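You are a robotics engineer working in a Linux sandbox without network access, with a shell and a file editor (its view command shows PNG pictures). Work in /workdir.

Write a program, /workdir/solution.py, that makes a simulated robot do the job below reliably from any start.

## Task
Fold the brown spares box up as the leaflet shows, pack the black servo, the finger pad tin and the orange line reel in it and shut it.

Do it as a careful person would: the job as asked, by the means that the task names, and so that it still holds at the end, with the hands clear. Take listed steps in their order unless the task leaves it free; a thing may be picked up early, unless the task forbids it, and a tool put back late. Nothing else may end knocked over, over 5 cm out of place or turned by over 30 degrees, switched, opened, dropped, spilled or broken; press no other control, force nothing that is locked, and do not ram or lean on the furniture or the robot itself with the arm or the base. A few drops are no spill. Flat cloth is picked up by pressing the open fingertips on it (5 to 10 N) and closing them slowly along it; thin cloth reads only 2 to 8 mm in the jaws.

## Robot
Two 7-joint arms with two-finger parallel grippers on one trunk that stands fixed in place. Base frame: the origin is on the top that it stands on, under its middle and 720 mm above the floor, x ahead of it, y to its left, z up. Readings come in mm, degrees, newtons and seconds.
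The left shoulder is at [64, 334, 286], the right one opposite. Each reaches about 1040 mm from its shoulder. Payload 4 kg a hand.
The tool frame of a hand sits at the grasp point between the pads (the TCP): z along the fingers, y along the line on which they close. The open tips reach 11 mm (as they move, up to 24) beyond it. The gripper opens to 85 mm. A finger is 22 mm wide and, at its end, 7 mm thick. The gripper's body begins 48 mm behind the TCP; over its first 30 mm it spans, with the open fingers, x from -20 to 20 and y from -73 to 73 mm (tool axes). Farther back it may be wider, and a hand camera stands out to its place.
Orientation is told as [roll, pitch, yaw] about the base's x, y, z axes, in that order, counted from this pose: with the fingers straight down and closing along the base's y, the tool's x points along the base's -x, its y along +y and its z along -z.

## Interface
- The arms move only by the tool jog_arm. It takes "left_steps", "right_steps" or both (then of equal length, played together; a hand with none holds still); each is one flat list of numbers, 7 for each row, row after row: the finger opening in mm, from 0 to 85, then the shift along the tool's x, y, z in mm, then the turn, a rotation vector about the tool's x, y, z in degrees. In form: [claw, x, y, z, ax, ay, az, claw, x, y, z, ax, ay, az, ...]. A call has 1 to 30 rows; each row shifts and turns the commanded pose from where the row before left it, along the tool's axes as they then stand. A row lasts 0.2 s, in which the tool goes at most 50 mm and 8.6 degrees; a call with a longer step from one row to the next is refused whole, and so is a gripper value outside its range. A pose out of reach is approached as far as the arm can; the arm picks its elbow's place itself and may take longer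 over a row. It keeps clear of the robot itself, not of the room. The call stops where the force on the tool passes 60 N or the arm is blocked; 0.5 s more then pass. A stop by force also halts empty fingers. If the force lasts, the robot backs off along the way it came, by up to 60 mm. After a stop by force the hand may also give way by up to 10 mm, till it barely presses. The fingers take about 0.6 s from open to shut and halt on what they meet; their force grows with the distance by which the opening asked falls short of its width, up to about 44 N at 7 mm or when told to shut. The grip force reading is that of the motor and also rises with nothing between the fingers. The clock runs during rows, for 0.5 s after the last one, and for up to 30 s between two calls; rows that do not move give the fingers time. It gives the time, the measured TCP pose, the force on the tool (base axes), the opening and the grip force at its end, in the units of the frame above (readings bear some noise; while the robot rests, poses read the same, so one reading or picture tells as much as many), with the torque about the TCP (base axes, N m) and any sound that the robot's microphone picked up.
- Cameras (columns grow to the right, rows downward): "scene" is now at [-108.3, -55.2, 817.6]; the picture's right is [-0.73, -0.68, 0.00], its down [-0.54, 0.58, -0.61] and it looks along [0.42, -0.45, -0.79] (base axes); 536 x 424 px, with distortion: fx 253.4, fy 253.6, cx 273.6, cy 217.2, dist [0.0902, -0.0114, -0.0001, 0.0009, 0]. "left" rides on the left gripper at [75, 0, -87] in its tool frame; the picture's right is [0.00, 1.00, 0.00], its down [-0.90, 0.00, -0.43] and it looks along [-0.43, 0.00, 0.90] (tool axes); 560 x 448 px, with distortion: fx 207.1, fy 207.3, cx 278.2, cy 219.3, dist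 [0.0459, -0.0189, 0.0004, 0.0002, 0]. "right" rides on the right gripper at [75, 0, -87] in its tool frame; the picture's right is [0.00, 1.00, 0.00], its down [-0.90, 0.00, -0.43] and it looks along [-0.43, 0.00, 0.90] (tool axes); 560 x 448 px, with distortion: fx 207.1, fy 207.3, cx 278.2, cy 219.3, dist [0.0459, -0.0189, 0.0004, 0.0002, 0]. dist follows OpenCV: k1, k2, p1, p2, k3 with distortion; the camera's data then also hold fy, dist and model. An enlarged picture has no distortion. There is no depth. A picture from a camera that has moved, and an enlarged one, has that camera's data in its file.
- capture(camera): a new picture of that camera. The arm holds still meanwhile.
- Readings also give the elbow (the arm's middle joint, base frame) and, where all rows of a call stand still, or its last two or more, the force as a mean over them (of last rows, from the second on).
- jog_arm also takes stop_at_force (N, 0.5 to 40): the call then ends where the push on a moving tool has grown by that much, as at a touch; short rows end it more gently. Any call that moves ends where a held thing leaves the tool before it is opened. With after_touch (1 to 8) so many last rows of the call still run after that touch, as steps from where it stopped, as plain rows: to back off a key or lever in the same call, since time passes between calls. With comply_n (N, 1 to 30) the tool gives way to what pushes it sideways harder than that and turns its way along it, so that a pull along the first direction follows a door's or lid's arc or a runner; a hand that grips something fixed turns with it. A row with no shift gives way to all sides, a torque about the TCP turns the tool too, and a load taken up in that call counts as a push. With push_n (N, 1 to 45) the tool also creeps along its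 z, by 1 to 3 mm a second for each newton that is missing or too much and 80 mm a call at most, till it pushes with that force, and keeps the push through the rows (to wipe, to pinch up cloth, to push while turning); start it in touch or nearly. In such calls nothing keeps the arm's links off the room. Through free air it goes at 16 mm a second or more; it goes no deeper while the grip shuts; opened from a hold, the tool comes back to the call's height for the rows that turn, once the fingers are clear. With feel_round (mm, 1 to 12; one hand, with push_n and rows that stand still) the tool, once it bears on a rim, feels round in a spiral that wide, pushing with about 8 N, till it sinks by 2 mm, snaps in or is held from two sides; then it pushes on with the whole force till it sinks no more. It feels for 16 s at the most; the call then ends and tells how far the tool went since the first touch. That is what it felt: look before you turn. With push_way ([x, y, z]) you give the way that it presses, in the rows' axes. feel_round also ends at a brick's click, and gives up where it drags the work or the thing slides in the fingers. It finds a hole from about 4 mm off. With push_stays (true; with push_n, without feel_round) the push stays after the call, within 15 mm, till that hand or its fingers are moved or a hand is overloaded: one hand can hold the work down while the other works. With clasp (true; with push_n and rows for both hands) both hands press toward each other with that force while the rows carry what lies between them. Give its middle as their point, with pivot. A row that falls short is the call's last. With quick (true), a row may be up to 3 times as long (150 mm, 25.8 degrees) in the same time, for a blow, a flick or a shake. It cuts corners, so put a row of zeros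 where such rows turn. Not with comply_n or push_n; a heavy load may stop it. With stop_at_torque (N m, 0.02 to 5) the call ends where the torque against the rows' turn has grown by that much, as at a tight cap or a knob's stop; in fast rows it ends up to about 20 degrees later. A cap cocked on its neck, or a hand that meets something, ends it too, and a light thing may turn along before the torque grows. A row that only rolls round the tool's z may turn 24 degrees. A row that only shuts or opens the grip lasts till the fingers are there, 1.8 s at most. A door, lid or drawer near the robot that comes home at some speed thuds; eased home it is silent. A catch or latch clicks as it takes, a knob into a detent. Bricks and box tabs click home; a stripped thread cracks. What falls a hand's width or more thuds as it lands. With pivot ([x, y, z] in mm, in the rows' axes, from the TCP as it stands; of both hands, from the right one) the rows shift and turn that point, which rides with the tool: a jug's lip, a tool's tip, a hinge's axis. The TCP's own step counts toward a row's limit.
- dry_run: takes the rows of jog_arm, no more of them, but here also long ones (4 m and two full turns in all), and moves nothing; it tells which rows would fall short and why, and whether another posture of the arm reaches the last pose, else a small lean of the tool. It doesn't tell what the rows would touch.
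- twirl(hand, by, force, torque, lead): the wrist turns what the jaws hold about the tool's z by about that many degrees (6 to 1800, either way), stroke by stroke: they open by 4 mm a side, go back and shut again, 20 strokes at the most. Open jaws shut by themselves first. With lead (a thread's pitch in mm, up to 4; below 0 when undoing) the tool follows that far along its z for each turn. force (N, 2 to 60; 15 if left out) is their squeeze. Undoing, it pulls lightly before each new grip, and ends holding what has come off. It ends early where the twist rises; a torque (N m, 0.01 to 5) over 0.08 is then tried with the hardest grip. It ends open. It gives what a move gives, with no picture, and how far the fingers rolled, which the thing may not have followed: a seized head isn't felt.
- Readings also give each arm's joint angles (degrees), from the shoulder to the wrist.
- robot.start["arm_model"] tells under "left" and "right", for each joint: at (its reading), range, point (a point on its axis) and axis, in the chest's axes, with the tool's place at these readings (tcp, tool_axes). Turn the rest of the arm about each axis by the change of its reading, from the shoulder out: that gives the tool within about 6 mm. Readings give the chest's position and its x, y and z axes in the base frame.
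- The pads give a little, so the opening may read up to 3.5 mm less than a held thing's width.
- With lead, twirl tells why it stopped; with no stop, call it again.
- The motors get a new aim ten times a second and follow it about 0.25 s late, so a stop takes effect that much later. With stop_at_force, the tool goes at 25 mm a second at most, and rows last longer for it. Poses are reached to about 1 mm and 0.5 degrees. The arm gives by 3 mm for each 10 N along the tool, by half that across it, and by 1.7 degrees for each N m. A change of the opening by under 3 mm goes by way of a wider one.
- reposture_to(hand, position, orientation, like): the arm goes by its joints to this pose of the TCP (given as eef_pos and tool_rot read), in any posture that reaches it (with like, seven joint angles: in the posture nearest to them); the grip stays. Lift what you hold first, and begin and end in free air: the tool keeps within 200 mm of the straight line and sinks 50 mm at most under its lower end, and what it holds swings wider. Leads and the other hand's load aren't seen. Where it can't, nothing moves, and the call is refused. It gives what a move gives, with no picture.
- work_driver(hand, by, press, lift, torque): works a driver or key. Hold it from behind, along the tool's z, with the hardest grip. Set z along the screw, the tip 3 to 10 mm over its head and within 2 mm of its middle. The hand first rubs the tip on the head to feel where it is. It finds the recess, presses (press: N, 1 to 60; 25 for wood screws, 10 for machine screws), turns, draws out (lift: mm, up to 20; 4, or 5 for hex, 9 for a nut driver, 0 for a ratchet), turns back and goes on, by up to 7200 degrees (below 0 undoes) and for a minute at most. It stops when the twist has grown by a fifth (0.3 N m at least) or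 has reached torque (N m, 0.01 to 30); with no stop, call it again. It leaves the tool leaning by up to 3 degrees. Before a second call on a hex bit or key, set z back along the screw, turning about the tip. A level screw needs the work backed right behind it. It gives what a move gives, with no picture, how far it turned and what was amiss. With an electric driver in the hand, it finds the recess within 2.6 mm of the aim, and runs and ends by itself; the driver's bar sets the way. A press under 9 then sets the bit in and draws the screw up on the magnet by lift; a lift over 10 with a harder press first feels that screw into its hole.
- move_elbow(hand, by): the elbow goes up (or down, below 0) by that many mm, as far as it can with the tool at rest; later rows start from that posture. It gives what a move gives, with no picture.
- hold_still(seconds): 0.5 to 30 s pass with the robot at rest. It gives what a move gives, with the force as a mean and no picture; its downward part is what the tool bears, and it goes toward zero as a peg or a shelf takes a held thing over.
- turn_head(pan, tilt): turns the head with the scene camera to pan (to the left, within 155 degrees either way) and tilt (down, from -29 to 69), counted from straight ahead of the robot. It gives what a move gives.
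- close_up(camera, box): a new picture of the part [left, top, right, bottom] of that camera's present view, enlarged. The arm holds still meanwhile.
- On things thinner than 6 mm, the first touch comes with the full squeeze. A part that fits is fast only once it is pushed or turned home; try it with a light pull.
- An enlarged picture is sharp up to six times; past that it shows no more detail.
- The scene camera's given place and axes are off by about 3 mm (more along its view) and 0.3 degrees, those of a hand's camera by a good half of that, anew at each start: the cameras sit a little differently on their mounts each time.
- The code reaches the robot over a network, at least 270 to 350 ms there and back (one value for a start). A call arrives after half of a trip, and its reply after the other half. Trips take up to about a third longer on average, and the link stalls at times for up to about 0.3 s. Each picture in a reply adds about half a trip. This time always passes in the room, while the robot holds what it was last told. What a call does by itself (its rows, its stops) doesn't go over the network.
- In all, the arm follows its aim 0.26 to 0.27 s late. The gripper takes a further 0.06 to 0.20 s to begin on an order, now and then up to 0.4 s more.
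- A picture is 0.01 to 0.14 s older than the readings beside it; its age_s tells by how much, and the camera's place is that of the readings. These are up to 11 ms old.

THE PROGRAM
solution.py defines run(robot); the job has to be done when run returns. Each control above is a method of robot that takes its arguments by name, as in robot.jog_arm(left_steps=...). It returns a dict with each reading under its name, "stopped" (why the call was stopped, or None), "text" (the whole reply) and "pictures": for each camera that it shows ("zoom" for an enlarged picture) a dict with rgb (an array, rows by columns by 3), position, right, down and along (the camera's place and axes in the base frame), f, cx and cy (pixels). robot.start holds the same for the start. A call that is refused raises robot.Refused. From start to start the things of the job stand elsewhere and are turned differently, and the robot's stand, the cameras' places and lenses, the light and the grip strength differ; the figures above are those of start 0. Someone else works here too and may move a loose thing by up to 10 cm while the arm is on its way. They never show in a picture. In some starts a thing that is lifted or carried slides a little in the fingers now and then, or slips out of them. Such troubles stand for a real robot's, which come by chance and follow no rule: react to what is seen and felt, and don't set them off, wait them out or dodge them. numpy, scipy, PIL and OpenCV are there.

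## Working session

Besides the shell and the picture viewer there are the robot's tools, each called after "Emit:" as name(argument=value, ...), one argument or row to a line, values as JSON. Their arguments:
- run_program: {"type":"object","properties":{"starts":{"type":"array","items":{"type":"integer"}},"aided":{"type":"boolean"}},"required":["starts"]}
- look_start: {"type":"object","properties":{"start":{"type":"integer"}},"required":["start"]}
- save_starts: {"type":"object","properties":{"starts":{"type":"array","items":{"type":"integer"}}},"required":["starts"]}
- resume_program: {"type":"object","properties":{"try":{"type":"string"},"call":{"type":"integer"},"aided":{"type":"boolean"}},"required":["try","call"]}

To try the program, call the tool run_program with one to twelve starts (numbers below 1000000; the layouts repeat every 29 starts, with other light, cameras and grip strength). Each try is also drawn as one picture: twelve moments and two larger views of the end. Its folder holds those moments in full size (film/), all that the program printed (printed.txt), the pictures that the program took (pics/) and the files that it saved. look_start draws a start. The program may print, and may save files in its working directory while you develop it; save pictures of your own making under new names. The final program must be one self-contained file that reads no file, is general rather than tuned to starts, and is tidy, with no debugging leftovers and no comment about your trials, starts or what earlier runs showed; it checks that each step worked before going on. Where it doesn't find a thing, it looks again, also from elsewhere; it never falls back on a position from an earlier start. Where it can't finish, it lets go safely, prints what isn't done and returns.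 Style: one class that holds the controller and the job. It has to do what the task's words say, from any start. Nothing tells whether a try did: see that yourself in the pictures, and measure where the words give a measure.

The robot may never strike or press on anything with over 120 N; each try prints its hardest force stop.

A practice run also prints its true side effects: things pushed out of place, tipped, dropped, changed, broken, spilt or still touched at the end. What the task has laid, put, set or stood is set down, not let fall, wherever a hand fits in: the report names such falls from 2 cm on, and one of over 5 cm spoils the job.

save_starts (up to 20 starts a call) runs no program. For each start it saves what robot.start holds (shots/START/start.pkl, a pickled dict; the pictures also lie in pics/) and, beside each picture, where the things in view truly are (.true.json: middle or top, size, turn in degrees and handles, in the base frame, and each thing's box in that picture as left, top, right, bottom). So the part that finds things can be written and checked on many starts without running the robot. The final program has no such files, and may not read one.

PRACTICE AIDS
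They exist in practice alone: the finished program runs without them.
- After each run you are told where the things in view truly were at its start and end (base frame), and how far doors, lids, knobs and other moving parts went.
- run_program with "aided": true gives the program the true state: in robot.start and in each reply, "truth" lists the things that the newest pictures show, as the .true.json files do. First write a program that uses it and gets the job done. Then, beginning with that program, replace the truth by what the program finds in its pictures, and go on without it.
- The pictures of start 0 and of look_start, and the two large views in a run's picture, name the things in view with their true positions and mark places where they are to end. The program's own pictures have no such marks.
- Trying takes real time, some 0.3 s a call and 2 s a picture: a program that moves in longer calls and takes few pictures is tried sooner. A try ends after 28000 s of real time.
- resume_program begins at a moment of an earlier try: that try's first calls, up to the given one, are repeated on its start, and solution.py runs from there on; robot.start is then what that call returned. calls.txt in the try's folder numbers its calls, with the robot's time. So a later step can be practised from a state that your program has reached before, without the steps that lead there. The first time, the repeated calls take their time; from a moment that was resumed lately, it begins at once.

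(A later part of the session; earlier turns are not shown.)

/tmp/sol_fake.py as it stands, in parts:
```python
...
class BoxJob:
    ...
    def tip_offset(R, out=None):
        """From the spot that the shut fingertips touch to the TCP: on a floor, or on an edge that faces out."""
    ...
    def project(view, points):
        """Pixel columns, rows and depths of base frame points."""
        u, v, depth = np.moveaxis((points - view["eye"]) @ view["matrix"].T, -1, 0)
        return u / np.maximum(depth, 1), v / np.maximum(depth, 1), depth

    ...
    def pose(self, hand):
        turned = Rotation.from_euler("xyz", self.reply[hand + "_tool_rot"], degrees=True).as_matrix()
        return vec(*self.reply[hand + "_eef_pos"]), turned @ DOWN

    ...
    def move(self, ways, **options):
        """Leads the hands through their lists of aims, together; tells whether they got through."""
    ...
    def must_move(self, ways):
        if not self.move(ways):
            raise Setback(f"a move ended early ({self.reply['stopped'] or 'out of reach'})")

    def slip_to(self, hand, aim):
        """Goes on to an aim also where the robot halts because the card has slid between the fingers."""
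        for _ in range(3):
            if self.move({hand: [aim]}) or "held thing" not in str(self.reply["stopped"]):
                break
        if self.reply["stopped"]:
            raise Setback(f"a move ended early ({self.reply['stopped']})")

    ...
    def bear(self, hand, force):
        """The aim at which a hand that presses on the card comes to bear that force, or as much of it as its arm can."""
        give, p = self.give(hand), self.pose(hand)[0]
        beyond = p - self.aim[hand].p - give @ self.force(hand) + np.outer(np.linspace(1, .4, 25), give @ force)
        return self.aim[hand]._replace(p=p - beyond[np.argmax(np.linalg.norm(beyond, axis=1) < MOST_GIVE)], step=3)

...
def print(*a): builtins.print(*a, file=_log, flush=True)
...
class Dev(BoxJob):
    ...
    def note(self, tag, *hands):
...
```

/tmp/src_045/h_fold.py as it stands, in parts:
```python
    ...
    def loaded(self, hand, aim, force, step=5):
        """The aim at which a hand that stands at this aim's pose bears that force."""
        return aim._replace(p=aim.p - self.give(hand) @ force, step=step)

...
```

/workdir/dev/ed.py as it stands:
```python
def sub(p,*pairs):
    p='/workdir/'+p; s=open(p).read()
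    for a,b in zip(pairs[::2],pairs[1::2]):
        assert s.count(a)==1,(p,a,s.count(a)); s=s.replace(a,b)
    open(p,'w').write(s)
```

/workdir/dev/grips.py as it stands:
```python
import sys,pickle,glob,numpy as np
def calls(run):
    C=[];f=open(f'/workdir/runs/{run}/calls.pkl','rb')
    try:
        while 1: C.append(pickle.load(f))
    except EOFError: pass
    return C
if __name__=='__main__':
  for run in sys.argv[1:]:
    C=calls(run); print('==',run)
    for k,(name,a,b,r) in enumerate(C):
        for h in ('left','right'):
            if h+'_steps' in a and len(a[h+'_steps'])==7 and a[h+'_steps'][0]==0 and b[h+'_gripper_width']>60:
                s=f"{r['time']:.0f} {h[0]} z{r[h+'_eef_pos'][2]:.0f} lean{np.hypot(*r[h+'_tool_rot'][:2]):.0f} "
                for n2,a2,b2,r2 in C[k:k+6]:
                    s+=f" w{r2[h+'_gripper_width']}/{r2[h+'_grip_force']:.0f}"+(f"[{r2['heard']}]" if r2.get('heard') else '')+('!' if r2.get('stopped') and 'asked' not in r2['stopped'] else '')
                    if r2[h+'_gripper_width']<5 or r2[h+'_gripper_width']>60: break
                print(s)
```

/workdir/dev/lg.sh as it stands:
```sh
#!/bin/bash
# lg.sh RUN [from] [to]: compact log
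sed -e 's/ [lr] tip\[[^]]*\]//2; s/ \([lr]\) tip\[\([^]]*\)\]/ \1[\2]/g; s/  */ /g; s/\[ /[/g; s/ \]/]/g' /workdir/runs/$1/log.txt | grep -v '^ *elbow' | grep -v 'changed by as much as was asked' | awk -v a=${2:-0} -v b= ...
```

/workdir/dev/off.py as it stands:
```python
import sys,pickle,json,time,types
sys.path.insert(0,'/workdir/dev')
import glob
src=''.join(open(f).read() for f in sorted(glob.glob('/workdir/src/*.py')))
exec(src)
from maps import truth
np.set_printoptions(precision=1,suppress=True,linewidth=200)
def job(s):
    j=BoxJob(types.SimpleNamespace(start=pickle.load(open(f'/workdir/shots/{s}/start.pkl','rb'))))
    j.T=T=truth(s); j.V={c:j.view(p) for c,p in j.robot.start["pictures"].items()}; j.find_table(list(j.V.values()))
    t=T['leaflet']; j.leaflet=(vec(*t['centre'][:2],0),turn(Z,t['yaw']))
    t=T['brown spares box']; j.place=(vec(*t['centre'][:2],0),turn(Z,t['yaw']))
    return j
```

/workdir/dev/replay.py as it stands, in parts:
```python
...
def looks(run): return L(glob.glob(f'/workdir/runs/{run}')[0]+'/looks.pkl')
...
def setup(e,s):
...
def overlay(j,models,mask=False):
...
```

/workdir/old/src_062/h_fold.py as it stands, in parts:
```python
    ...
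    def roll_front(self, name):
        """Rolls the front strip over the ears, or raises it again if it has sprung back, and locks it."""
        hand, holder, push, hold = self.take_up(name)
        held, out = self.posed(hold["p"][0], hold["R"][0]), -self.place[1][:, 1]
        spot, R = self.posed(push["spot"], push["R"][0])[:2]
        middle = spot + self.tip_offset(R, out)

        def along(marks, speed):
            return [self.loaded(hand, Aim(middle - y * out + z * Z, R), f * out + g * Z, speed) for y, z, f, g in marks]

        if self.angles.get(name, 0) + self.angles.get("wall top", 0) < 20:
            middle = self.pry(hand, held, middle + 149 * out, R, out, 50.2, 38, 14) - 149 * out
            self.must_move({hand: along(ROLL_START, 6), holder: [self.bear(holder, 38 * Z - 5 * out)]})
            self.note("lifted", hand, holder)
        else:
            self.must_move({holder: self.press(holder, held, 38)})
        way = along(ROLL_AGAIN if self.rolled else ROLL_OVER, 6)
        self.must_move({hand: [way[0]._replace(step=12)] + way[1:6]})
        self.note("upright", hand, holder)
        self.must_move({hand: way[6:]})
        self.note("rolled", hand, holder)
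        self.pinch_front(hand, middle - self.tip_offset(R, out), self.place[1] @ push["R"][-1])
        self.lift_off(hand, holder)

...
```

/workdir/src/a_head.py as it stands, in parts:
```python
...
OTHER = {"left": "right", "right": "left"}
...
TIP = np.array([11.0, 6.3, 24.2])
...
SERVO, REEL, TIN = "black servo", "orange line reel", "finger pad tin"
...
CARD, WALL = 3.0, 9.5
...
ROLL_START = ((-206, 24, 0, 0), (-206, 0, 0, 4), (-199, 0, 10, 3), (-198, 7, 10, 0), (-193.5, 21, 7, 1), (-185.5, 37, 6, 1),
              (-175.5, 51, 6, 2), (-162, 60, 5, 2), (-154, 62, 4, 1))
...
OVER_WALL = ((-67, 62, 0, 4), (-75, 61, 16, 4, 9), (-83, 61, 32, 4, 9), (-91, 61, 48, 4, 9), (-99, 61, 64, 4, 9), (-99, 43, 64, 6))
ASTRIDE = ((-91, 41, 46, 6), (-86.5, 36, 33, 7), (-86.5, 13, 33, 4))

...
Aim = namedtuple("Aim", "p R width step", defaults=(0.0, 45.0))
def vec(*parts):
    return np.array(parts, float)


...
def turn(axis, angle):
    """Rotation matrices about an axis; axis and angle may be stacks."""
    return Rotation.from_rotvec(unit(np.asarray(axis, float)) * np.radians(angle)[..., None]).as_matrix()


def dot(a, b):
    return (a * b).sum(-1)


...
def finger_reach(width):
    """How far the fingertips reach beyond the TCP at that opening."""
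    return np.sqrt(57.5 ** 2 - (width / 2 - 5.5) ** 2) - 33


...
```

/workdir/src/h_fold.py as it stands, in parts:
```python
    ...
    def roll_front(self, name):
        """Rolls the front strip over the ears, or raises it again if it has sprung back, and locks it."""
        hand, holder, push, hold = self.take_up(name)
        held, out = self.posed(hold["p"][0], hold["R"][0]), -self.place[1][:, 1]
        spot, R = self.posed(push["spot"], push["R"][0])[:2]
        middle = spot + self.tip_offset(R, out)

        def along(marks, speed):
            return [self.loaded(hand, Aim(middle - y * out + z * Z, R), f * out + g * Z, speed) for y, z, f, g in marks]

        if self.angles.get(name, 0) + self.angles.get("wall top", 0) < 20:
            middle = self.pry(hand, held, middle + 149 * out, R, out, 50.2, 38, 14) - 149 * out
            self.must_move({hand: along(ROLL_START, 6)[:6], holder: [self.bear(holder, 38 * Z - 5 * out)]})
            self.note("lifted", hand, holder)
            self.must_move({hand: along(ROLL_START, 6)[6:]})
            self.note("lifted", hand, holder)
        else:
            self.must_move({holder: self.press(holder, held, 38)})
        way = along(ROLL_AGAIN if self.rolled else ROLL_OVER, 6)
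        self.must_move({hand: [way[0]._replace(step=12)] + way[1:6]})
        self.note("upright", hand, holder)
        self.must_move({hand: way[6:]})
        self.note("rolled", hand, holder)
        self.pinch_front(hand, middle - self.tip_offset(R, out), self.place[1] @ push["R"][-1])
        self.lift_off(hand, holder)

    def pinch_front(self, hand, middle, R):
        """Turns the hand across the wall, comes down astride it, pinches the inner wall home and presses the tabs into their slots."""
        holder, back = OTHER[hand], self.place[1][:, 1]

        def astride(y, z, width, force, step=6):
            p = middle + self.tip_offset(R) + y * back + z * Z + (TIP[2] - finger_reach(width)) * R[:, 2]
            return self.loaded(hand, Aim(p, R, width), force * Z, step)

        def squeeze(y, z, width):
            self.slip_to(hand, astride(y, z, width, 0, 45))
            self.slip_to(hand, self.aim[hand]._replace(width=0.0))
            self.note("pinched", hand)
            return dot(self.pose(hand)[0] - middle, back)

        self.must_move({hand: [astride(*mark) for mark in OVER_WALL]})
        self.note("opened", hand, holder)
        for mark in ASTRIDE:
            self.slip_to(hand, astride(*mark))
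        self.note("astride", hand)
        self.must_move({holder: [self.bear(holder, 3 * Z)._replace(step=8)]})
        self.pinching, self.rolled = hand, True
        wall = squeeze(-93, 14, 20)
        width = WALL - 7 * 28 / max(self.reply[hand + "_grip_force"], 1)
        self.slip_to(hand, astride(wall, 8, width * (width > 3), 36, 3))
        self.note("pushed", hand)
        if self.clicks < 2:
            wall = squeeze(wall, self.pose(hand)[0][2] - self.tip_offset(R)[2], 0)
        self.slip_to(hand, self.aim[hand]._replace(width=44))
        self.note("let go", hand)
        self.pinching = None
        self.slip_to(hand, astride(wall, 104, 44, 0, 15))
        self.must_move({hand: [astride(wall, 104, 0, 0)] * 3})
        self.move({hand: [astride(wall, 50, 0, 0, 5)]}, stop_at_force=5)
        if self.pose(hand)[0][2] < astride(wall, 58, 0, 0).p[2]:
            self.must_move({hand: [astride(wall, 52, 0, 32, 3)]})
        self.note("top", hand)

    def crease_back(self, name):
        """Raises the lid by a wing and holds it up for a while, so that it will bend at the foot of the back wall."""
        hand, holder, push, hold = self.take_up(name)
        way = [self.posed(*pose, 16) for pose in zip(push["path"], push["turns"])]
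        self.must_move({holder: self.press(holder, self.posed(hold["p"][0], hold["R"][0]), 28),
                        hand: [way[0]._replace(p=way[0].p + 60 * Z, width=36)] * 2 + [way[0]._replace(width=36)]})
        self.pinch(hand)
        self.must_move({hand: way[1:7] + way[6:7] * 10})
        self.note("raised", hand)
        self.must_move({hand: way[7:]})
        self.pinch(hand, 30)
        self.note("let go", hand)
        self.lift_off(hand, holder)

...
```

```bash
cd /workdir; dev/lg.sh 065_start9 160 235 | cut -c1-150; echo; dev/lg.sh 065_start0 128 148 | cut -c1-150
```

```text
161 389 box [326.2 -128. 52.3] moved 1.2 err [-0.5 1.1] -0.7 
161 389 . done left back ear: | LS86 
165 395 box [327.7 -128.5 52.2] moved 1.6 err [-0.2 -0.4] -0.8 
165 395 STEP FW 20 right at [-15. -222.] 90 [0, -1] hold [-11. 84.] 179 [10, 10]
166 399 . down: r[-16.8 -220.4 -0.2] e[-1 -2 3] F[-2 0 6] e[-3 -3 22] F[3 6 34] | 
167 402 . push: r[-16. -209.5 -0.4] e[-1 -9 4] F[-1 -10 4] e[-5 -2 24] F[2 8 39] | 
168 405 . pried: r[-16.2 -200.5 29.2] e[-1 -12 6] F[-2 -14 5] e[-5 -2 24] F[1 8 40] | WT17 IW19 
169 410 . lifted: r[-15.8 -196.7 36.] e[-1 -5 1] F[-1 -6 0] e[-5 -4 24] F[0 6 39] | FW10 WT15 IW16 
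170 412 . lifted: r[-16. -164.9 60.2] e[-1 -4 0] F[0 -4 0] e[-5 -4 24] F[0 6 38] | FW17 WT45 IW20 
171 419 . upright: r[-15.5 -157.4 33.1] e[-1 -6 1] F[1 -8 2] e[-5 -4 24] F[-1 7 39] | WT57 IW17 
172 423 . rolled: r[-15.3 -67.7 64.7] e[0 -2 1] F[1 -3 2] e[-5 -4 24] F[0 7 39] | RFE96 FW91 LFE95 
173 428 . opened: r[-15.8 -96.5 42.7] e[0 1 3] F[0 0 7] w64.6/1.9 e[-5 -4 24] F[0 5 38] | RFE89 RS90 FW83 WT89 IW23 LFE89 LS90 
176 STOP jog_arm stopped in row 3 (right hand): the held thing left the tool; the commanded pose is now the measured one
177 434 . astride: r[-14.9 -84.7 12.5] e[1 0 2] F[1 1 4] w32.8/1.2 | FW88 WT97 IW51 
180 438 . pinched: r[-15.5 -93.4 14.7] e[0 -2 1] F[-2 -2 1] | WT92 IW69 | box [0. -6.] -0.2 
181 440 . pushed: r[-14.7 -92.8 10.6] e[5 -4 20] F[0 1 39] | IW71 | box [1. -5.] 0.8 
183 443 . pinched: r[-14.6 -94.2 11.4] e[0 -1 1] F[0 0 2] | WT83 IW82 | box [2. -6.] 0.8 
184 444 . let go: r[-14.6 -94.2 12.7] e[0 -1 0] F[0 2 1] w44.1/0.5 | WT81 IW68 | box [1. -7.] 0.8 
188 454 . top: r[-14.8 -93.6 51.8] e[4 -3 15] F[0 1 33] | RFE93 FW51 WT58 IW63 | box [1. -8.] 0.8 
191 456 box [330.2 -130. 52.2] moved 2.9 err [-0.1 5.3] -0.8 WT39/55 IW62/44
197 468 box [331.7 -132. 52.2] moved 2.5 err [-0.8 2.9] -0.8 
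197 468 . done front wall: | RFE90 RS86 WT55 IW44 LFE85 LS86 
 in fold
197 468 . setback: the front wall did not stay folded: | 
201 476 box [333.2 -133. 52.2] moved 1.8 err [-0.7 1.1] -0.8 IW52/44
201 PLAN [333, -133, 52]FW,RLW,LLW,LF,BW [298, -128, 11]lid cpu 61
205 497 box [333.7 -133. 52.] moved 0.6 err [-0.6 0.7] -1.0 IW51/44
205 497 STEP FW 20 right at [-15. -222.] 90 [0, -1] hold [-11. 84.] 179 [10, 10]
207 509 . upright: r[-15.6 -113.3 53.1] e[-1 0 0] F[0 -2 0] e[-3 -6 22] F[0 4 34] | FW82 LFE88 
208 513 . rolled: r[-14.8 -67.3 60.7] e[0 0 0] F[-1 0 0] e[-2 -6 22] F[0 4 34] | FW57 WT62 IW48 LFE85 
209 518 . opened: r[-16.1 -97.6 39.1] e[0 1 -1] F[0 0 0] w64.2/0.0 e[-3 -6 22] F[0 4 34] | FW22 WT38 IW31 
212 523 . astride: r[-16.1 -85.8 10.7] e[-1 0 0] F[0 0 1] w33.4/0.4 | FW6 WT66 IW55 
215 528 . pinched: r[-15.1 -92.8 13.6] e[0 0 -1] F[0 0 1] | FW14 WT63 IW50 
216 530 . pushed: r[-16.8 -91. 2.4] e[3 -2 11] F[-1 2 28] | FW5 WT70 IW58 
218 532 . pinched: r[-16.1 -91.2 2.6] e[-1 2 0] F[-4 2 8] | 
219 534 . let go: r[-15.9 -91.8 7.5] e[-1 1 3] F[-1 1 7] w44.9/0.6 | FW0 WT50 IW53 
223 543 . top: r[-18.8 -86.9 35.1] e[1 0 -2] F[0 0 0] | FW16 IW42 
226 547 box [331.7 -130. 52.3] moved 3.7 err [0.8 2.7] -0.7 WT15/50 IW74/42
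232 558 box [331.2 -131.5 52.2] moved 1.6 err [-0.9 2.2] -0.8 WT12/50 IW78/42
232 558 . done front wall: | 
 in fold
232 558 . setback: the front wall did not stay folded: | 

128 293 . down: r[-14.9 -219. 0.] e[0 -1 4] F[1 2 5] e[-5 -3 31] F[6 7 31] | 
129 295 . push: r[-15.2 -209.8 0.1] e[0 -8 6] F[0 -10 3] e[-11 -1 33] F[2 8 32] | 
130 298 . pried: r[-15.4 -200.5 30.] e[0 -10 9] F[-1 -14 6] e[-11 -1 33] F[2 7 32] | WT18 IW18 
131 303 . lifted: r[-15.5 -196.1 37.] e[0 -4 2] F[-2 -6 1] e[-11 -2 32] F[1 5 31] | WT16 IW15 FW11 
132 306 . lifted: r[-15.1 -163. 60.3] e[0 -1 0] F[0 -4 1] e[-11 -2 32] F[1 4 30] | WT48 IW18 FW17 
133 312 . upright: r[-14.1 -157. 35.] e[1 -5 3] F[1 -7 1] e[-11 -2 32] F[0 5 30] | WT58 IW15 
134 316 . rolled: r[-14.5 -67.7 64.5] e[1 -1 1] F[1 -2 3] e[-11 -2 32] F[0 5 30] | LFE98 RFE97 FW91 
135 321 . opened: r[-15. -95.6 42.9] e[0 1 3] F[-2 1 8] w65.3/3.3 e[-11 -2 32] F[1 5 31] | LS90 LFE89 RS90 RFE89 WT88 IW25 FW83 
138 STOP jog_arm stopped in row 3 (right hand): the held thing left the tool; the commanded pose is now the measured one
139 326 . astride: r[-15.7 -86.9 14.9] e[-1 -2 4] F[0 1 4] w33.2/0.9 | WT97 IW52 FW88 
142 331 . pinched: r[-15.8 -93.6 18.] e[-1 -2 4] F[-2 -1 2] | WT82 IW85 | box [-1. -5.] -0.6 1 
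143 333 . pushed: r[-15. -93.7 14.6] e[0 -8 27] F[0 4 43] w17.2/34.4 | LS88 RS88 RFE91 WT76 IW92 FW90 | box [-0. -5.] 0.4 
145 336 . pinched: r[-16.2 -94.9 16.5] e[-1 -1 3] F[0 -2 0] | WT72 IW108 
146 337 . let go: r[-15.8 -94.3 18.5] e[-1 0 2] F[0 0 -1] w44.5/0.0 | WT75 IW104 
```

```bash
cd /workdir; for s in 0 22 3 13 26 1; do echo == $s; dev/lg.sh 065_start$s | grep -E "astride:|pinched:|pushed:|let go: .*w4|top:" | sed 's/ e\[[^]]*\]//g; s/| box \[[^]]*\]//' | cut -c1-130; done; python dev/grips.py 065_start9 065_start0 065_start13 2>&1 | head -20 | cut -c1-200
```

```text
== 0
139 326 . astride: r[-15.7 -86.9 14.9] F[0 1 4] w33.2/0.9 | WT97 IW52 FW88 
142 331 . pinched: r[-15.8 -93.6 18.] F[-2 -1 2] | WT82 IW85  -0.6 1 
143 333 . pushed: r[-15. -93.7 14.6] F[0 4 43] w17.2/34.4 | LS88 RS88 RFE91 WT76 IW92 FW90  0.4 
145 336 . pinched: r[-16.2 -94.9 16.5] F[0 -2 0] | WT72 IW108 
146 337 . let go: r[-15.8 -94.3 18.5] F[0 0 -1] w44.5/0.0 | WT75 IW104 
150 347 . top: r[-15.3 -95. 52.2] F[-2 2 32] | WT87 IW92 click, click
== 22
124 313 . astride: r[-2.6 -85.9 14.7] F[1 2 1] w33.2/1.4 | WT95 IW56 FW88 RS90 LS90 
127 318 . pinched: r[-1.7 -92.9 16.2] F[-1 0 1] | WT87 IW77  0.6 1 
128 320 . pushed: r[-0.9 -92.6 10.9] F[-1 1 40] | WT84 IW81  0.6 
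130 323 . pinched: r[-0.3 -95.2 10.6] F[-1 -5 1] | WT72 IW108 FW90 RS88 LS88 
131 325 . let go: r[0.6 -95.3 13.] F[1 0 0] w44.4/0.1 | WT75 IW104 
135 334 . top: r[-0.6 -95. 53.5] F[0 1 30] | WT87 IW92 
== 3
193 459 . astride: r[15.7 -85.1 10.3] F[0 2 3] w32.8/1.2 | IW55 WT97 FW89 
196 464 . pinched: r[15.5 -96.3 13.2] F[0 -3 -2] | IW110 WT70  0.2 1 
197 466 . pushed: r[15.4 -96.4 9.4] F[-2 4 40] | IW100 WT81 click, click
198 468 . let go: r[15.4 -96.7 11.7] F[0 0 1] w44.0/0.2 | IW98  0.2 
202 478 . top: r[15. -96.3 51.3] F[-3 2 33] | IW89 WT90  0.2 
== 13
232 564 . astride: r[-15.3 -86.8 11.2] F[0 2 3] w34.0/1.2 | RFE91 FW89 WT98 IW53 LFE90 
235 569 . pinched: r[-14.9 -94.3 13.4] F[-1 1 2] | WT88 IW76  0.5 1 
236 571 . pushed: r[-14.3 -94.6 11.4] F[-3 3 46] | WT85 IW79  0.5 
238 574 . pinched: r[-13.5 -97. 11.4] F[-2 -2 5] | RS88 WT74 IW98 LS88  0.5 
239 576 . let go: r[-13.9 -97.2 14.] F[0 0 0] w44.8/0.1 | WT70 IW106  0.5 
243 586 . top: r[-14.4 -98.3 53.] F[1 -1 33] |  0.5 
261 638 . astride: r[-15.7 -85.7 10.5] F[0 1 -1] w32.6/0.1 | 
264 642 . pinched: r[-14.8 -95.7 13.6] F[-1 -3 0] | IW109 
265 645 . pushed: r[-15.1 -95.1 10.9] F[-1 3 42] | WT81 IW99 click, click
266 647 . let go: r[-15.4 -95.2 13.4] F[0 0 0] w44.5/0.1 | 
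270 656 . top: r[-14.6 -95. 51.4] F[2 -2 29] | WT88 IW91 
== 26
169 387 . astride: r[-15.9 -83.9 12.6] F[0 1 4] w32.9/1.6 | IW51 WT97 FW88  0.1 
172 391 . pinched: r[-15.8 -91.7 16.4] F[-1 -2 2] | IW81 WT84  0.1 1 
173 394 . pushed: r[-15.3 -93.1 5.4] F[-1 -6 16] w15.5/17.6 | IW103 WT70 FW90 RS88 LFE91 LS88  0.1 
175 396 . pinched: r[-16.7 -92.3 4.] F[0 -3 0] | IW109  0.1 
176 398 . let go: r[-16.6 -92. 7.2] F[0 -1 0] w44.5/0.0 | IW104 WT75  0.1 
180 407 . top: r[-15.3 -92.4 52.] F[1 1 31] | IW91 WT88  0.1 click, click
== 1
170 377 . astride: r[-1.4 -83.9 13.7] F[0 2 3] w33.0/1.6 | IW52 WT97 
173 382 . pinched: r[0.2 -94.6 15.6] F[-1 -4 1] | IW109 WT71 FW90 
174 384 . pushed: r[-0.2 -94.5 5.4] F[1 -2 25] w9.0/21.9 | IW100 WT81 click, click
175 386 . let go: r[-0.2 -94.7 7.5] F[0 0 0] w44.4/0.1 | IW98 
179 395 . top: r[0. -93.6 51.9] F[-1 1 30] | IW89 WT90 
== 065_start9
49 l z27 lean0  w37.9/25 w37.2/25 w37.2/25 w37.2/25 w37.2/25 w37.2/25
80 l z29 lean28  w49.7/25 w49.7/25 w49.7/25 w49.7/24 w49.7/25 w70.0/0
277 l z27 lean14  w48.4/25 w48.4/25 w48.4/25 w48.4/25 w48.4/24 w48.4/24
== 065_start0
36 r z26 lean0  w41.3/43 w41.3/44 w41.3/44 w41.3/44 w41.3/43 w72.1/0
218 r z27 lean14  w49.7/43 w49.7/43 w49.7/44 w49.7/44 w49.7/44 w49.7/44
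477 r z25 lean0  w40.8/44 w40.8/44 w40.8/44 w40.8/44 w40.8/43 w40.8/44
501 r z30 lean14  w48.6/43 w48.6/44 w48.6/44 w48.6/44 w48.6/44 w69.6/0
524 r z27 lean14  w49.6/44 w49.6/44 w49.6/43 w49.6/43 w49.6/44 w69.9/0
== 065_start13
64 l z29 lean14  w39.7/30 w39.7/30 w39.7/30 w39.7/30 w39.7/29 w39.7/29
90 l z28 lean14  w48.7/29 w48.7/30 w48.7/29 w48.7/30 w48.7/30 w48.7/30
284 l z29 lean28  w53.8/29 w53.8/30 w53.8/30 w53.8/30 w53.8/30 w53.8/30
309 l z26 lean0  w49.4/30 w49.4/30 w48.9/29 w48.9/29 w48.9/29 w48.9/29
779 l z28 lean28  w53.7/30 w53.7/30 w53.7/30 w53.7/30 w53.7/30 w53.7/30
811 l z26 lean0  w48.0/30 w48.0/29 w48.0/30 w48.0/30 w48.0/30 w48.0/29
849 l z26 lean0  w48.7/30 w48.7/30 w48.7/30 w48.7/30 w48.7/29 w48.7/30
```

```bash
cd /workdir; python - <<'E'
import sys; sys.path.insert(0,'dev')
from ed import sub
s=open('src/h_fold.py').read()
a=s.index('    def pinch_front'); b=s.index('    def crease_back')
s=s[:a]+'''    def pinch_front(self, hand, middle, R):
        """Turns the hand across the wall, comes down astride it, pinches the inner wall home and presses the tabs into their slots.

        The tabs jam on the floor unless the pinch is rocked, so that the inner finger draws them up.
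        """
        holder, (along, back, _) = OTHER[hand], self.place[1].T

        def astride(y, z, width, force, step=6, rock=0.0):
            tips = middle + self.tip_offset(R) + y * back + z * Z + TIP[2] * R[:, 2]
            rocked = turn(along, rock) @ R
            return self.loaded(hand, Aim(tips - finger_reach(width) * rocked[:, 2], rocked, width), force * Z, step)

        self.must_move({hand: [astride(*mark) for mark in OVER_WALL]})
        self.note("opened", hand, holder)
        for mark in ASTRIDE:
            self.slip_to(hand, astride(*mark))
        self.note("astride", hand)
        self.must_move({holder: [self.bear(holder, 3 * Z)._replace(step=8)]})
        self.pinching, self.rolled = hand, True
        self.slip_to(hand, astride(-92, 5, 24, 0, 45))
        self.slip_to(hand, self.aim[hand]._replace(width=0.0))
        self.note(f"pinched {self.reply[hand + '_gripper_width']}", hand)
        for _ in range(3):
            for rock in (6.0, -3.0):
                self.slip_to(hand, astride(-93, 5, 0, 0, 45, rock))
                self.note(f"rocked {self.reply[hand + '_gripper_width']}", hand)
            if self.reply[hand + "_gripper_width"] < WALL + 1:
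                break
        wall = dot(self.pose(hand)[0] + TIP[2] * self.pose(hand)[1][:, 2] - middle, back)
        self.slip_to(hand, astride(wall, 7, 44, 0))
        self.note("let go", hand)
        self.pinching = None
        self.slip_to(hand, astride(wall, 104, 44, 0, 15))
        self.must_move({hand: [astride(wall, 104, 0, 0)] * 3})
        self.move({hand: [astride(wall, 50, 0, 0, 5)]}, stop_at_force=5)
        if self.pose(hand)[0][2] < astride(wall, 58, 0, 0).p[2]:
            self.must_move({hand: [astride(wall, 52, 0, 32, 3)]})
        self.note("top", hand)

'''+s[b:]
open('src/h_fold.py','w').write(s)
sub('src/a_head.py','(-86.5, 13, 33, 4))','(-86.5, 5, 33, 4))')
sub('src/h_fold.py','''            self.must_move({hand: along(ROLL_START, 6)[:6], holder: [self.bear(holder, 38 * Z - 5 * out)]})
            self.note("lifted", hand, holder)
            self.must_move({hand: along(ROLL_START, 6)[6:]})
''','''            self.must_move({hand: along(ROLL_START, 6), holder: [self.bear(holder, 38 * Z - 5 * out)]})
''')
E
dev/lg.sh 065_start22 200 300 | sed 's/ e\[[^]]*\]//g' | cut -c1-130 | head -60
```

```text
200 480 . over 174.0: l[-69.5 231.7 6.] F[-4 6 21] F[7 -1 39] | 
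204 485 box [236.2 -305.4 10.2] moved 2.7 err [2. -0.4] 0.4 
204 485 . done left lid wing: | LLW102 
204 485 CARRY black servo [521.5 -642.5] 1
209 497 black servo [522. -644.5 0.] 300 err [1. -4.5] -90 tilt 0
214 STOP jog_arm stopped in row 9 (right hand): the held thing left the tool; the commanded pose is now the measured one
 in check_grip < check_grip < carry_to < carry < carry < pack
214 508 . setback: the black servo is not in the hand: | 
219 512 box [235.2 -304.9 9.6] moved 2.2 err [0.1 0.3] -0.3 
226 520 CARRY black servo [500. -558.] 1
228 524 black servo NOT SEEN
248 555 black servo NOT SEEN
259 571 black servo NOT SEEN
278 599 black servo NOT SEEN
298 631 black servo [504.5 -555. 0.] 249 err [2.5 5.] 10 tilt 180
 in carry < carry < pack
298 631 . setback: the black servo did not stay where it was seen: | 
```

```bash
cd /workdir; dev/lg.sh 065_start1 255 345 | sed 's/ e\[[^]]*\]//g' | cut -c1-130 | head -40; dev/lg.sh 065_start1 10 30 | cut -c1-130
```

```text
255 558 finger pad tin NOT SEEN
260 570 finger pad tin NOT SEEN
265 580 finger pad tin NOT SEEN
271 593 finger pad tin NOT SEEN
276 603 finger pad tin NOT SEEN
 in carry < carry < pack
277 603 . setback: the finger pad tin did not stay where it was seen: | LLW98 
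281 606 box [362.6 -231.1 34.8] moved 2.7 err [1.4 -1.4] -0.2 
281 PLAN [363, -231, 35]BW,lid cpu 59
281 606 CARRY finger pad tin [4. -166.] 1
288 627 finger pad tin NOT SEEN
302 657 finger pad tin NOT SEEN
308 670 finger pad tin NOT SEEN
322 699 finger pad tin NOT SEEN
336 728 finger pad tin NOT SEEN
 in carry < carry < pack
341 736 . setback: the finger pad tin did not stay where it was seen: | 
345 738 box [360.1 -231.6 34.4] moved 2.8 err [-1.5 -0.3] -0.3 
345 PLAN [360, -232, 34]BW,lid cpu 70
345 738 CARRY finger pad tin [36. -254.] 1
16 56 . set down: l[278.9 286.3 6.2] e[0 0 0] F[0 0 -1] | 
19 60 black servo [370. 442.5 0.] 210 err [2. 3.5] 1 tilt 0
19 60 CARRY finger pad tin [56. -210.] 63
22 66 finger pad tin [56.5 -215.5 0.] 0 err [0.5 0.5] -0 tilt 0
 in check_grip < check_grip < carry < carry < park < clear_way < slide_to
25 72 . setback: the finger pad tin is not in the hand: | 
```

```bash
cd /workdir; cat dev/replay.py; dev/lg.sh 065_start1 25 50 | cut -c1-130;  dev/lg.sh 065_start1 236 256 | grep -v '\. ' | cut -c1-130; ls runs/065_start1/pics | head -5; ls runs/065_start1/pics | wc -l
```

```text
"""offline replay of looks: L(path), setup(entry,start) -> job with .views; overlay(j,views,[(q,angles,colour)])"""
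import os; os.environ['OMP_NUM_THREADS']=os.environ['OPENBLAS_NUM_THREADS']='1'
import sys; sys.path.insert(0,'/workdir/dev')
from off import *
SH=lambda n: ''.join(w[0] for w in n.split()).upper() if ' ' in n else n
def L(p):
    f=open(p,'rb'); o=[]
    while 1:
        try:o.append(pickle.load(f))
        except EOFError: return o
def looks(run): return L(glob.glob(f'/workdir/runs/{run}')[0]+'/looks.pkl')
_base={}
def setup(e,s):
    n,kind,shots,state,args,T,tp=e
    if s%29 not in _base: _base[s%29]=pickle.load(open(f'/workdir/shots/{s%29}/start.pkl','rb'))
    j=BoxJob(types.SimpleNamespace(start=_base[s%29])); j.__dict__.update({k:v for k,v in state.items() if k not in('radii',)}); j.aim={h:Aim(*x) for h,x in j.aim.items()}
    j.views=[]; j.pics=[]
    for p,r in shots:
        j.reply=r; p={**p,'rgb':cv2.imdecode(p['rgb'],1)}; j.pics.append(p); j.views.append(j.crop(j.view(p)))
    j.T,j.tp=T,tp; j.true={k:v['now'] for k,v in T.items() if 'now' in v and k in PANELS}
    return j
def overlay(j,models,mask=False):
    out=[]
    for p,v in zip(j.pics,j.views):
        lens=np.array([(p['f'],0,p['cx']),(0,p.get('fy',p['f']),p['cy']),(0,0,1)])
        im=cv2.undistort(p['rgb'],lens,vec(*p.get('dist',(0,)*5)))[...,::-1].copy()
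        if mask: im=(im*.45+np.stack([60*(v['card']==0),110*(v['card']<0),140*(v['card']>0)],-1)).astype(np.uint8)
        for q,angles,col in models:
            for name,(R,t) in j.panel_frames(angles).items():
                o=np.array([(x,y,1.5) for x,y in PANELS[name][3]]); o=np.concatenate([np.linspace(a,b,8) for a,b in zip(o,np.roll(o,-1,0))])
                u,w,d=j.project(v,j.placed([o@R.T+t-85*Y],q)[0]); ok=d>10
                if ok.sum()>1: cv2.polylines(im,[(16*np.c_[u,w][ok]).astype(np.int32)],False,col,1,cv2.LINE_AA,4)
        out.append(cv2.resize(im,(560,448)))
    return np.hstack(out)
25 72 . setback: the finger pad tin is not in the hand: | 
32 78 box [160. 166. 16.2] moved 3.2 WIDE err [0.9 -1.] -0.8 
35 78 CARRY orange line reel [264. -214.] 63
40 93 orange line reel [273.5 -224. 0.] 0 err [1.5 1.] 0 tilt 0
47 107 . set down: r[-98.2 -568.7 7.8] e[0 0 0] F[1 0 1] | 
50 110 orange line reel [249.5 -488.5 0.] 0 err [1.5 0.5] 0 tilt 0
50 110 SLIDE left 11 at [1.9 51.9 29.5] z [-0.1 0.3 -0.9]
252 552 black servo [370.5 -266.5 3.] 220 err [-7.5 -2.5] 2 tilt 0
255 558 finger pad tin NOT SEEN
000_left.json
000_left.png
000_right.json
000_right.png
000_scene.json
318
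```

```bash
cd /workdir; cat > /tmp/v.py <<'E'
import sys; sys.path.insert(0,'/workdir/dev')
from replay import *
out=[]
for run,s,ns in (('065_start1',1,(22,255,260,288)),('065_start22',22,(209,228,248,298))):
    for e in looks(run):
        if e[1]=='item' and e[0] in ns:
            j=setup(e,s); name=e[4][0]; t=j.T[name]
            print(e[0],name,j.items[name][0],t['centre'],t['tilt'],j.fallen)
            v=j.views[0]; im=overlay(j,[])
            u,w,_=j.project(v,vec(*t['centre'])); cv2.circle(im,(int(u),int(w)),30,(0,0,255),1)
            u,w,_=j.project(v,j.items[name][0]); cv2.drawMarker(im,(int(u),int(w)),(255,0,255))
            out.append(cv2.resize(im,(420,336)))
cv2.imwrite('/tmp/o.png',np.vstack([np.hstack(out[:4]),np.hstack(out[4:8])]))
E
python /tmp/v.py
```

```text
22 finger pad tin [  56. -210.    0.] [56.0, -216.0, 10.0] 0 {}
255 finger pad tin [  40. -250.    0.] [41.0, -266.0, 10.0] 0 {'finger pad tin': array([  58.7, -213.5,   27.8])}
260 finger pad tin [  64. -106.    0.] [41.0, -266.0, 10.0] 0 {'finger pad tin': array([  58.7, -213.5,   27.8])}
288 finger pad tin [   4. -166.    0.] [41.0, -266.0, 10.0] 0 {'finger pad tin': array([  58.7, -213.5,   27.8])}
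209 black servo [ 521.5 -642.5    0. ] [521.0, -640.0, 10.0] 0 {}
228 black servo [ 500. -558.    0.] [502.0, -560.0, 10.0] 180 {'black servo': array([ 371.7, -434.7,   94.4])}
248 black servo [ 500. -558.    0.] [502.0, -560.0, 10.0] 180 {'black servo': array([ 371.7, -434.7,   94.4])}
298 black servo [ 500. -554.    0.] [502.0, -560.0, 10.0] 180 {'black servo': array([ 371.7, -434.7,   94.4])}
```

View /tmp/o.png

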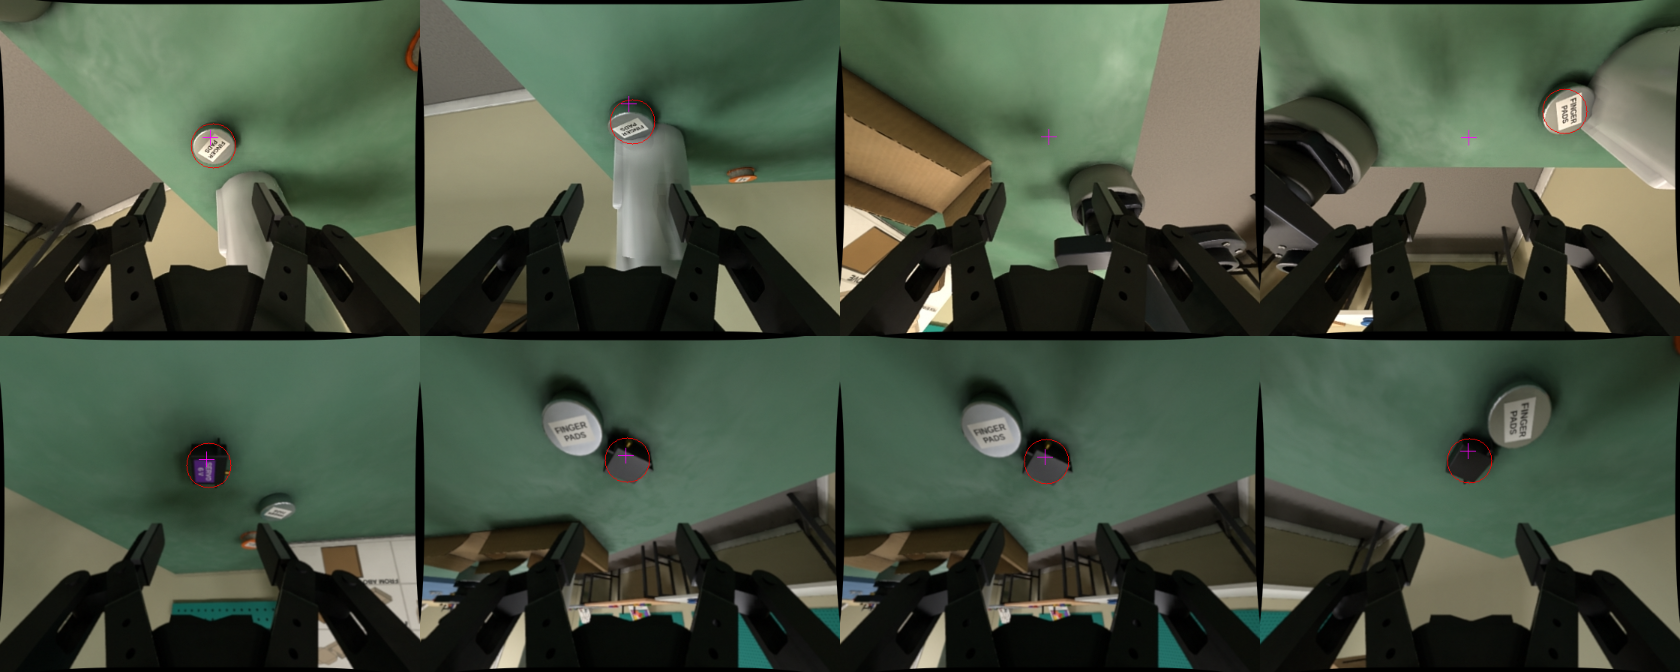

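```bash
cd /workdir; cat > /tmp/v.py <<'E'
import sys; sys.path.insert(0,'/workdir/dev')
from replay import *
def abl(p):
    lens = np.array([(p["f"], 0, p["cx"]), (0, p.get("fy", p["f"]), p["cy"]), (0, 0, 1)])
    rgb = cv2.GaussianBlur(p["rgb"].astype(np.float32), (0, 0), .7) + 4
    rgb = np.maximum(cv2.undistort(rgb, lens, vec(*p.get("dist", (0,) * 5))),4)
    a, b = np.log(rgb[..., 1] / rgb[..., 0]), np.log(rgb[..., 1] / rgb[..., 2])
    green = (a > .18) & (a < .55) & (b > .1) & (rgb[..., 1] > 45)
    a0, b0, g0 = [np.median(c[green]) for c in (a, b, rgb[..., 1])]
    return np.stack([a - a0, b - b0, rgb.max(-1) / g0],-1)
out=[]
for run,s,ns in (('065_start1',1,(22,255,288)),('065_start22',22,(209,228,298))):
    for e in looks(run):
        if e[1]=='item' and e[0] in ns:
            j=setup(e,s); v=j.views[0]; c=abl(j.pics[0]); im=overlay(j,[])
            for name in (SERVO,TIN):
                t=vec(*j.T[name]['centre'])+9*Z
                pts=t+np.array([(x,y,0) for x in range(-14,15,2) for y in range(-14,15,2)])
                u,w,d=j.project(v,pts); ok=(u>0)&(u<559)&(w>0)&(w<447)&(d>0)
                if ok.all(): print(e[0],name[:6],*np.percentile(c[w.astype(int),u.astype(int)],(10,50,90),axis=0).T.round(2))
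            if s==1:
                im=np.where(v['seen'][...,None],im,im//2)
                for r,col in ((46,(0,255,255)),(52,(0,0,255))):
                  for z in (0,40,100):
                    a=np.linspace(0,6.3,40); u,w,d=j.project(v,j.shoulder['right']*(1,1,0)+np.c_[r*np.cos(a),r*np.sin(a),z+0*a]); cv2.polylines(im,[np.c_[u,w].astype(np.int32)],False,col,1)
                out.append(im)
cv2.imwrite('/tmp/o.png',np.hstack(out))
E
python /tmp/v.py
```

```text
22 finger [-0.3 -0.3 -0.3] [-0.2 -0.2 -0.1] [1.2 1.5 1.9]
255 finger [-0.3 -0.3 -0.3] [-0.2 -0.2 -0.2] [0.9 1.4 1.9]
288 finger [-0.3 -0.3 -0.3] [-0.2 -0.2 -0.1] [1.1 1.7 2.1]
209 black  [-1.  -0.7 -0.3] [-1.3 -0.7 -0.1] [0.2 1.  1.3]
209 finger [-0.3 -0.3 -0.2] [-0.2 -0.2 -0.1] [1.  1.4 1.6]
228 black  [-0.3 -0.3 -0.3] [-0.2 -0.2 -0.2] [0.7 0.8 0.8]
228 finger [-0.3 -0.3 -0.3] [-0.2 -0.2 -0.1] [1.2 1.7 1.9]
298 black  [-0.3 -0.3 -0.3] [-0.2 -0.1 -0.1] [0.3 0.4 0.4]
298 finger [-0.3 -0.3 -0.3] [-0.1 -0.1 -0.1] [0.9 1.3 1.7]
```

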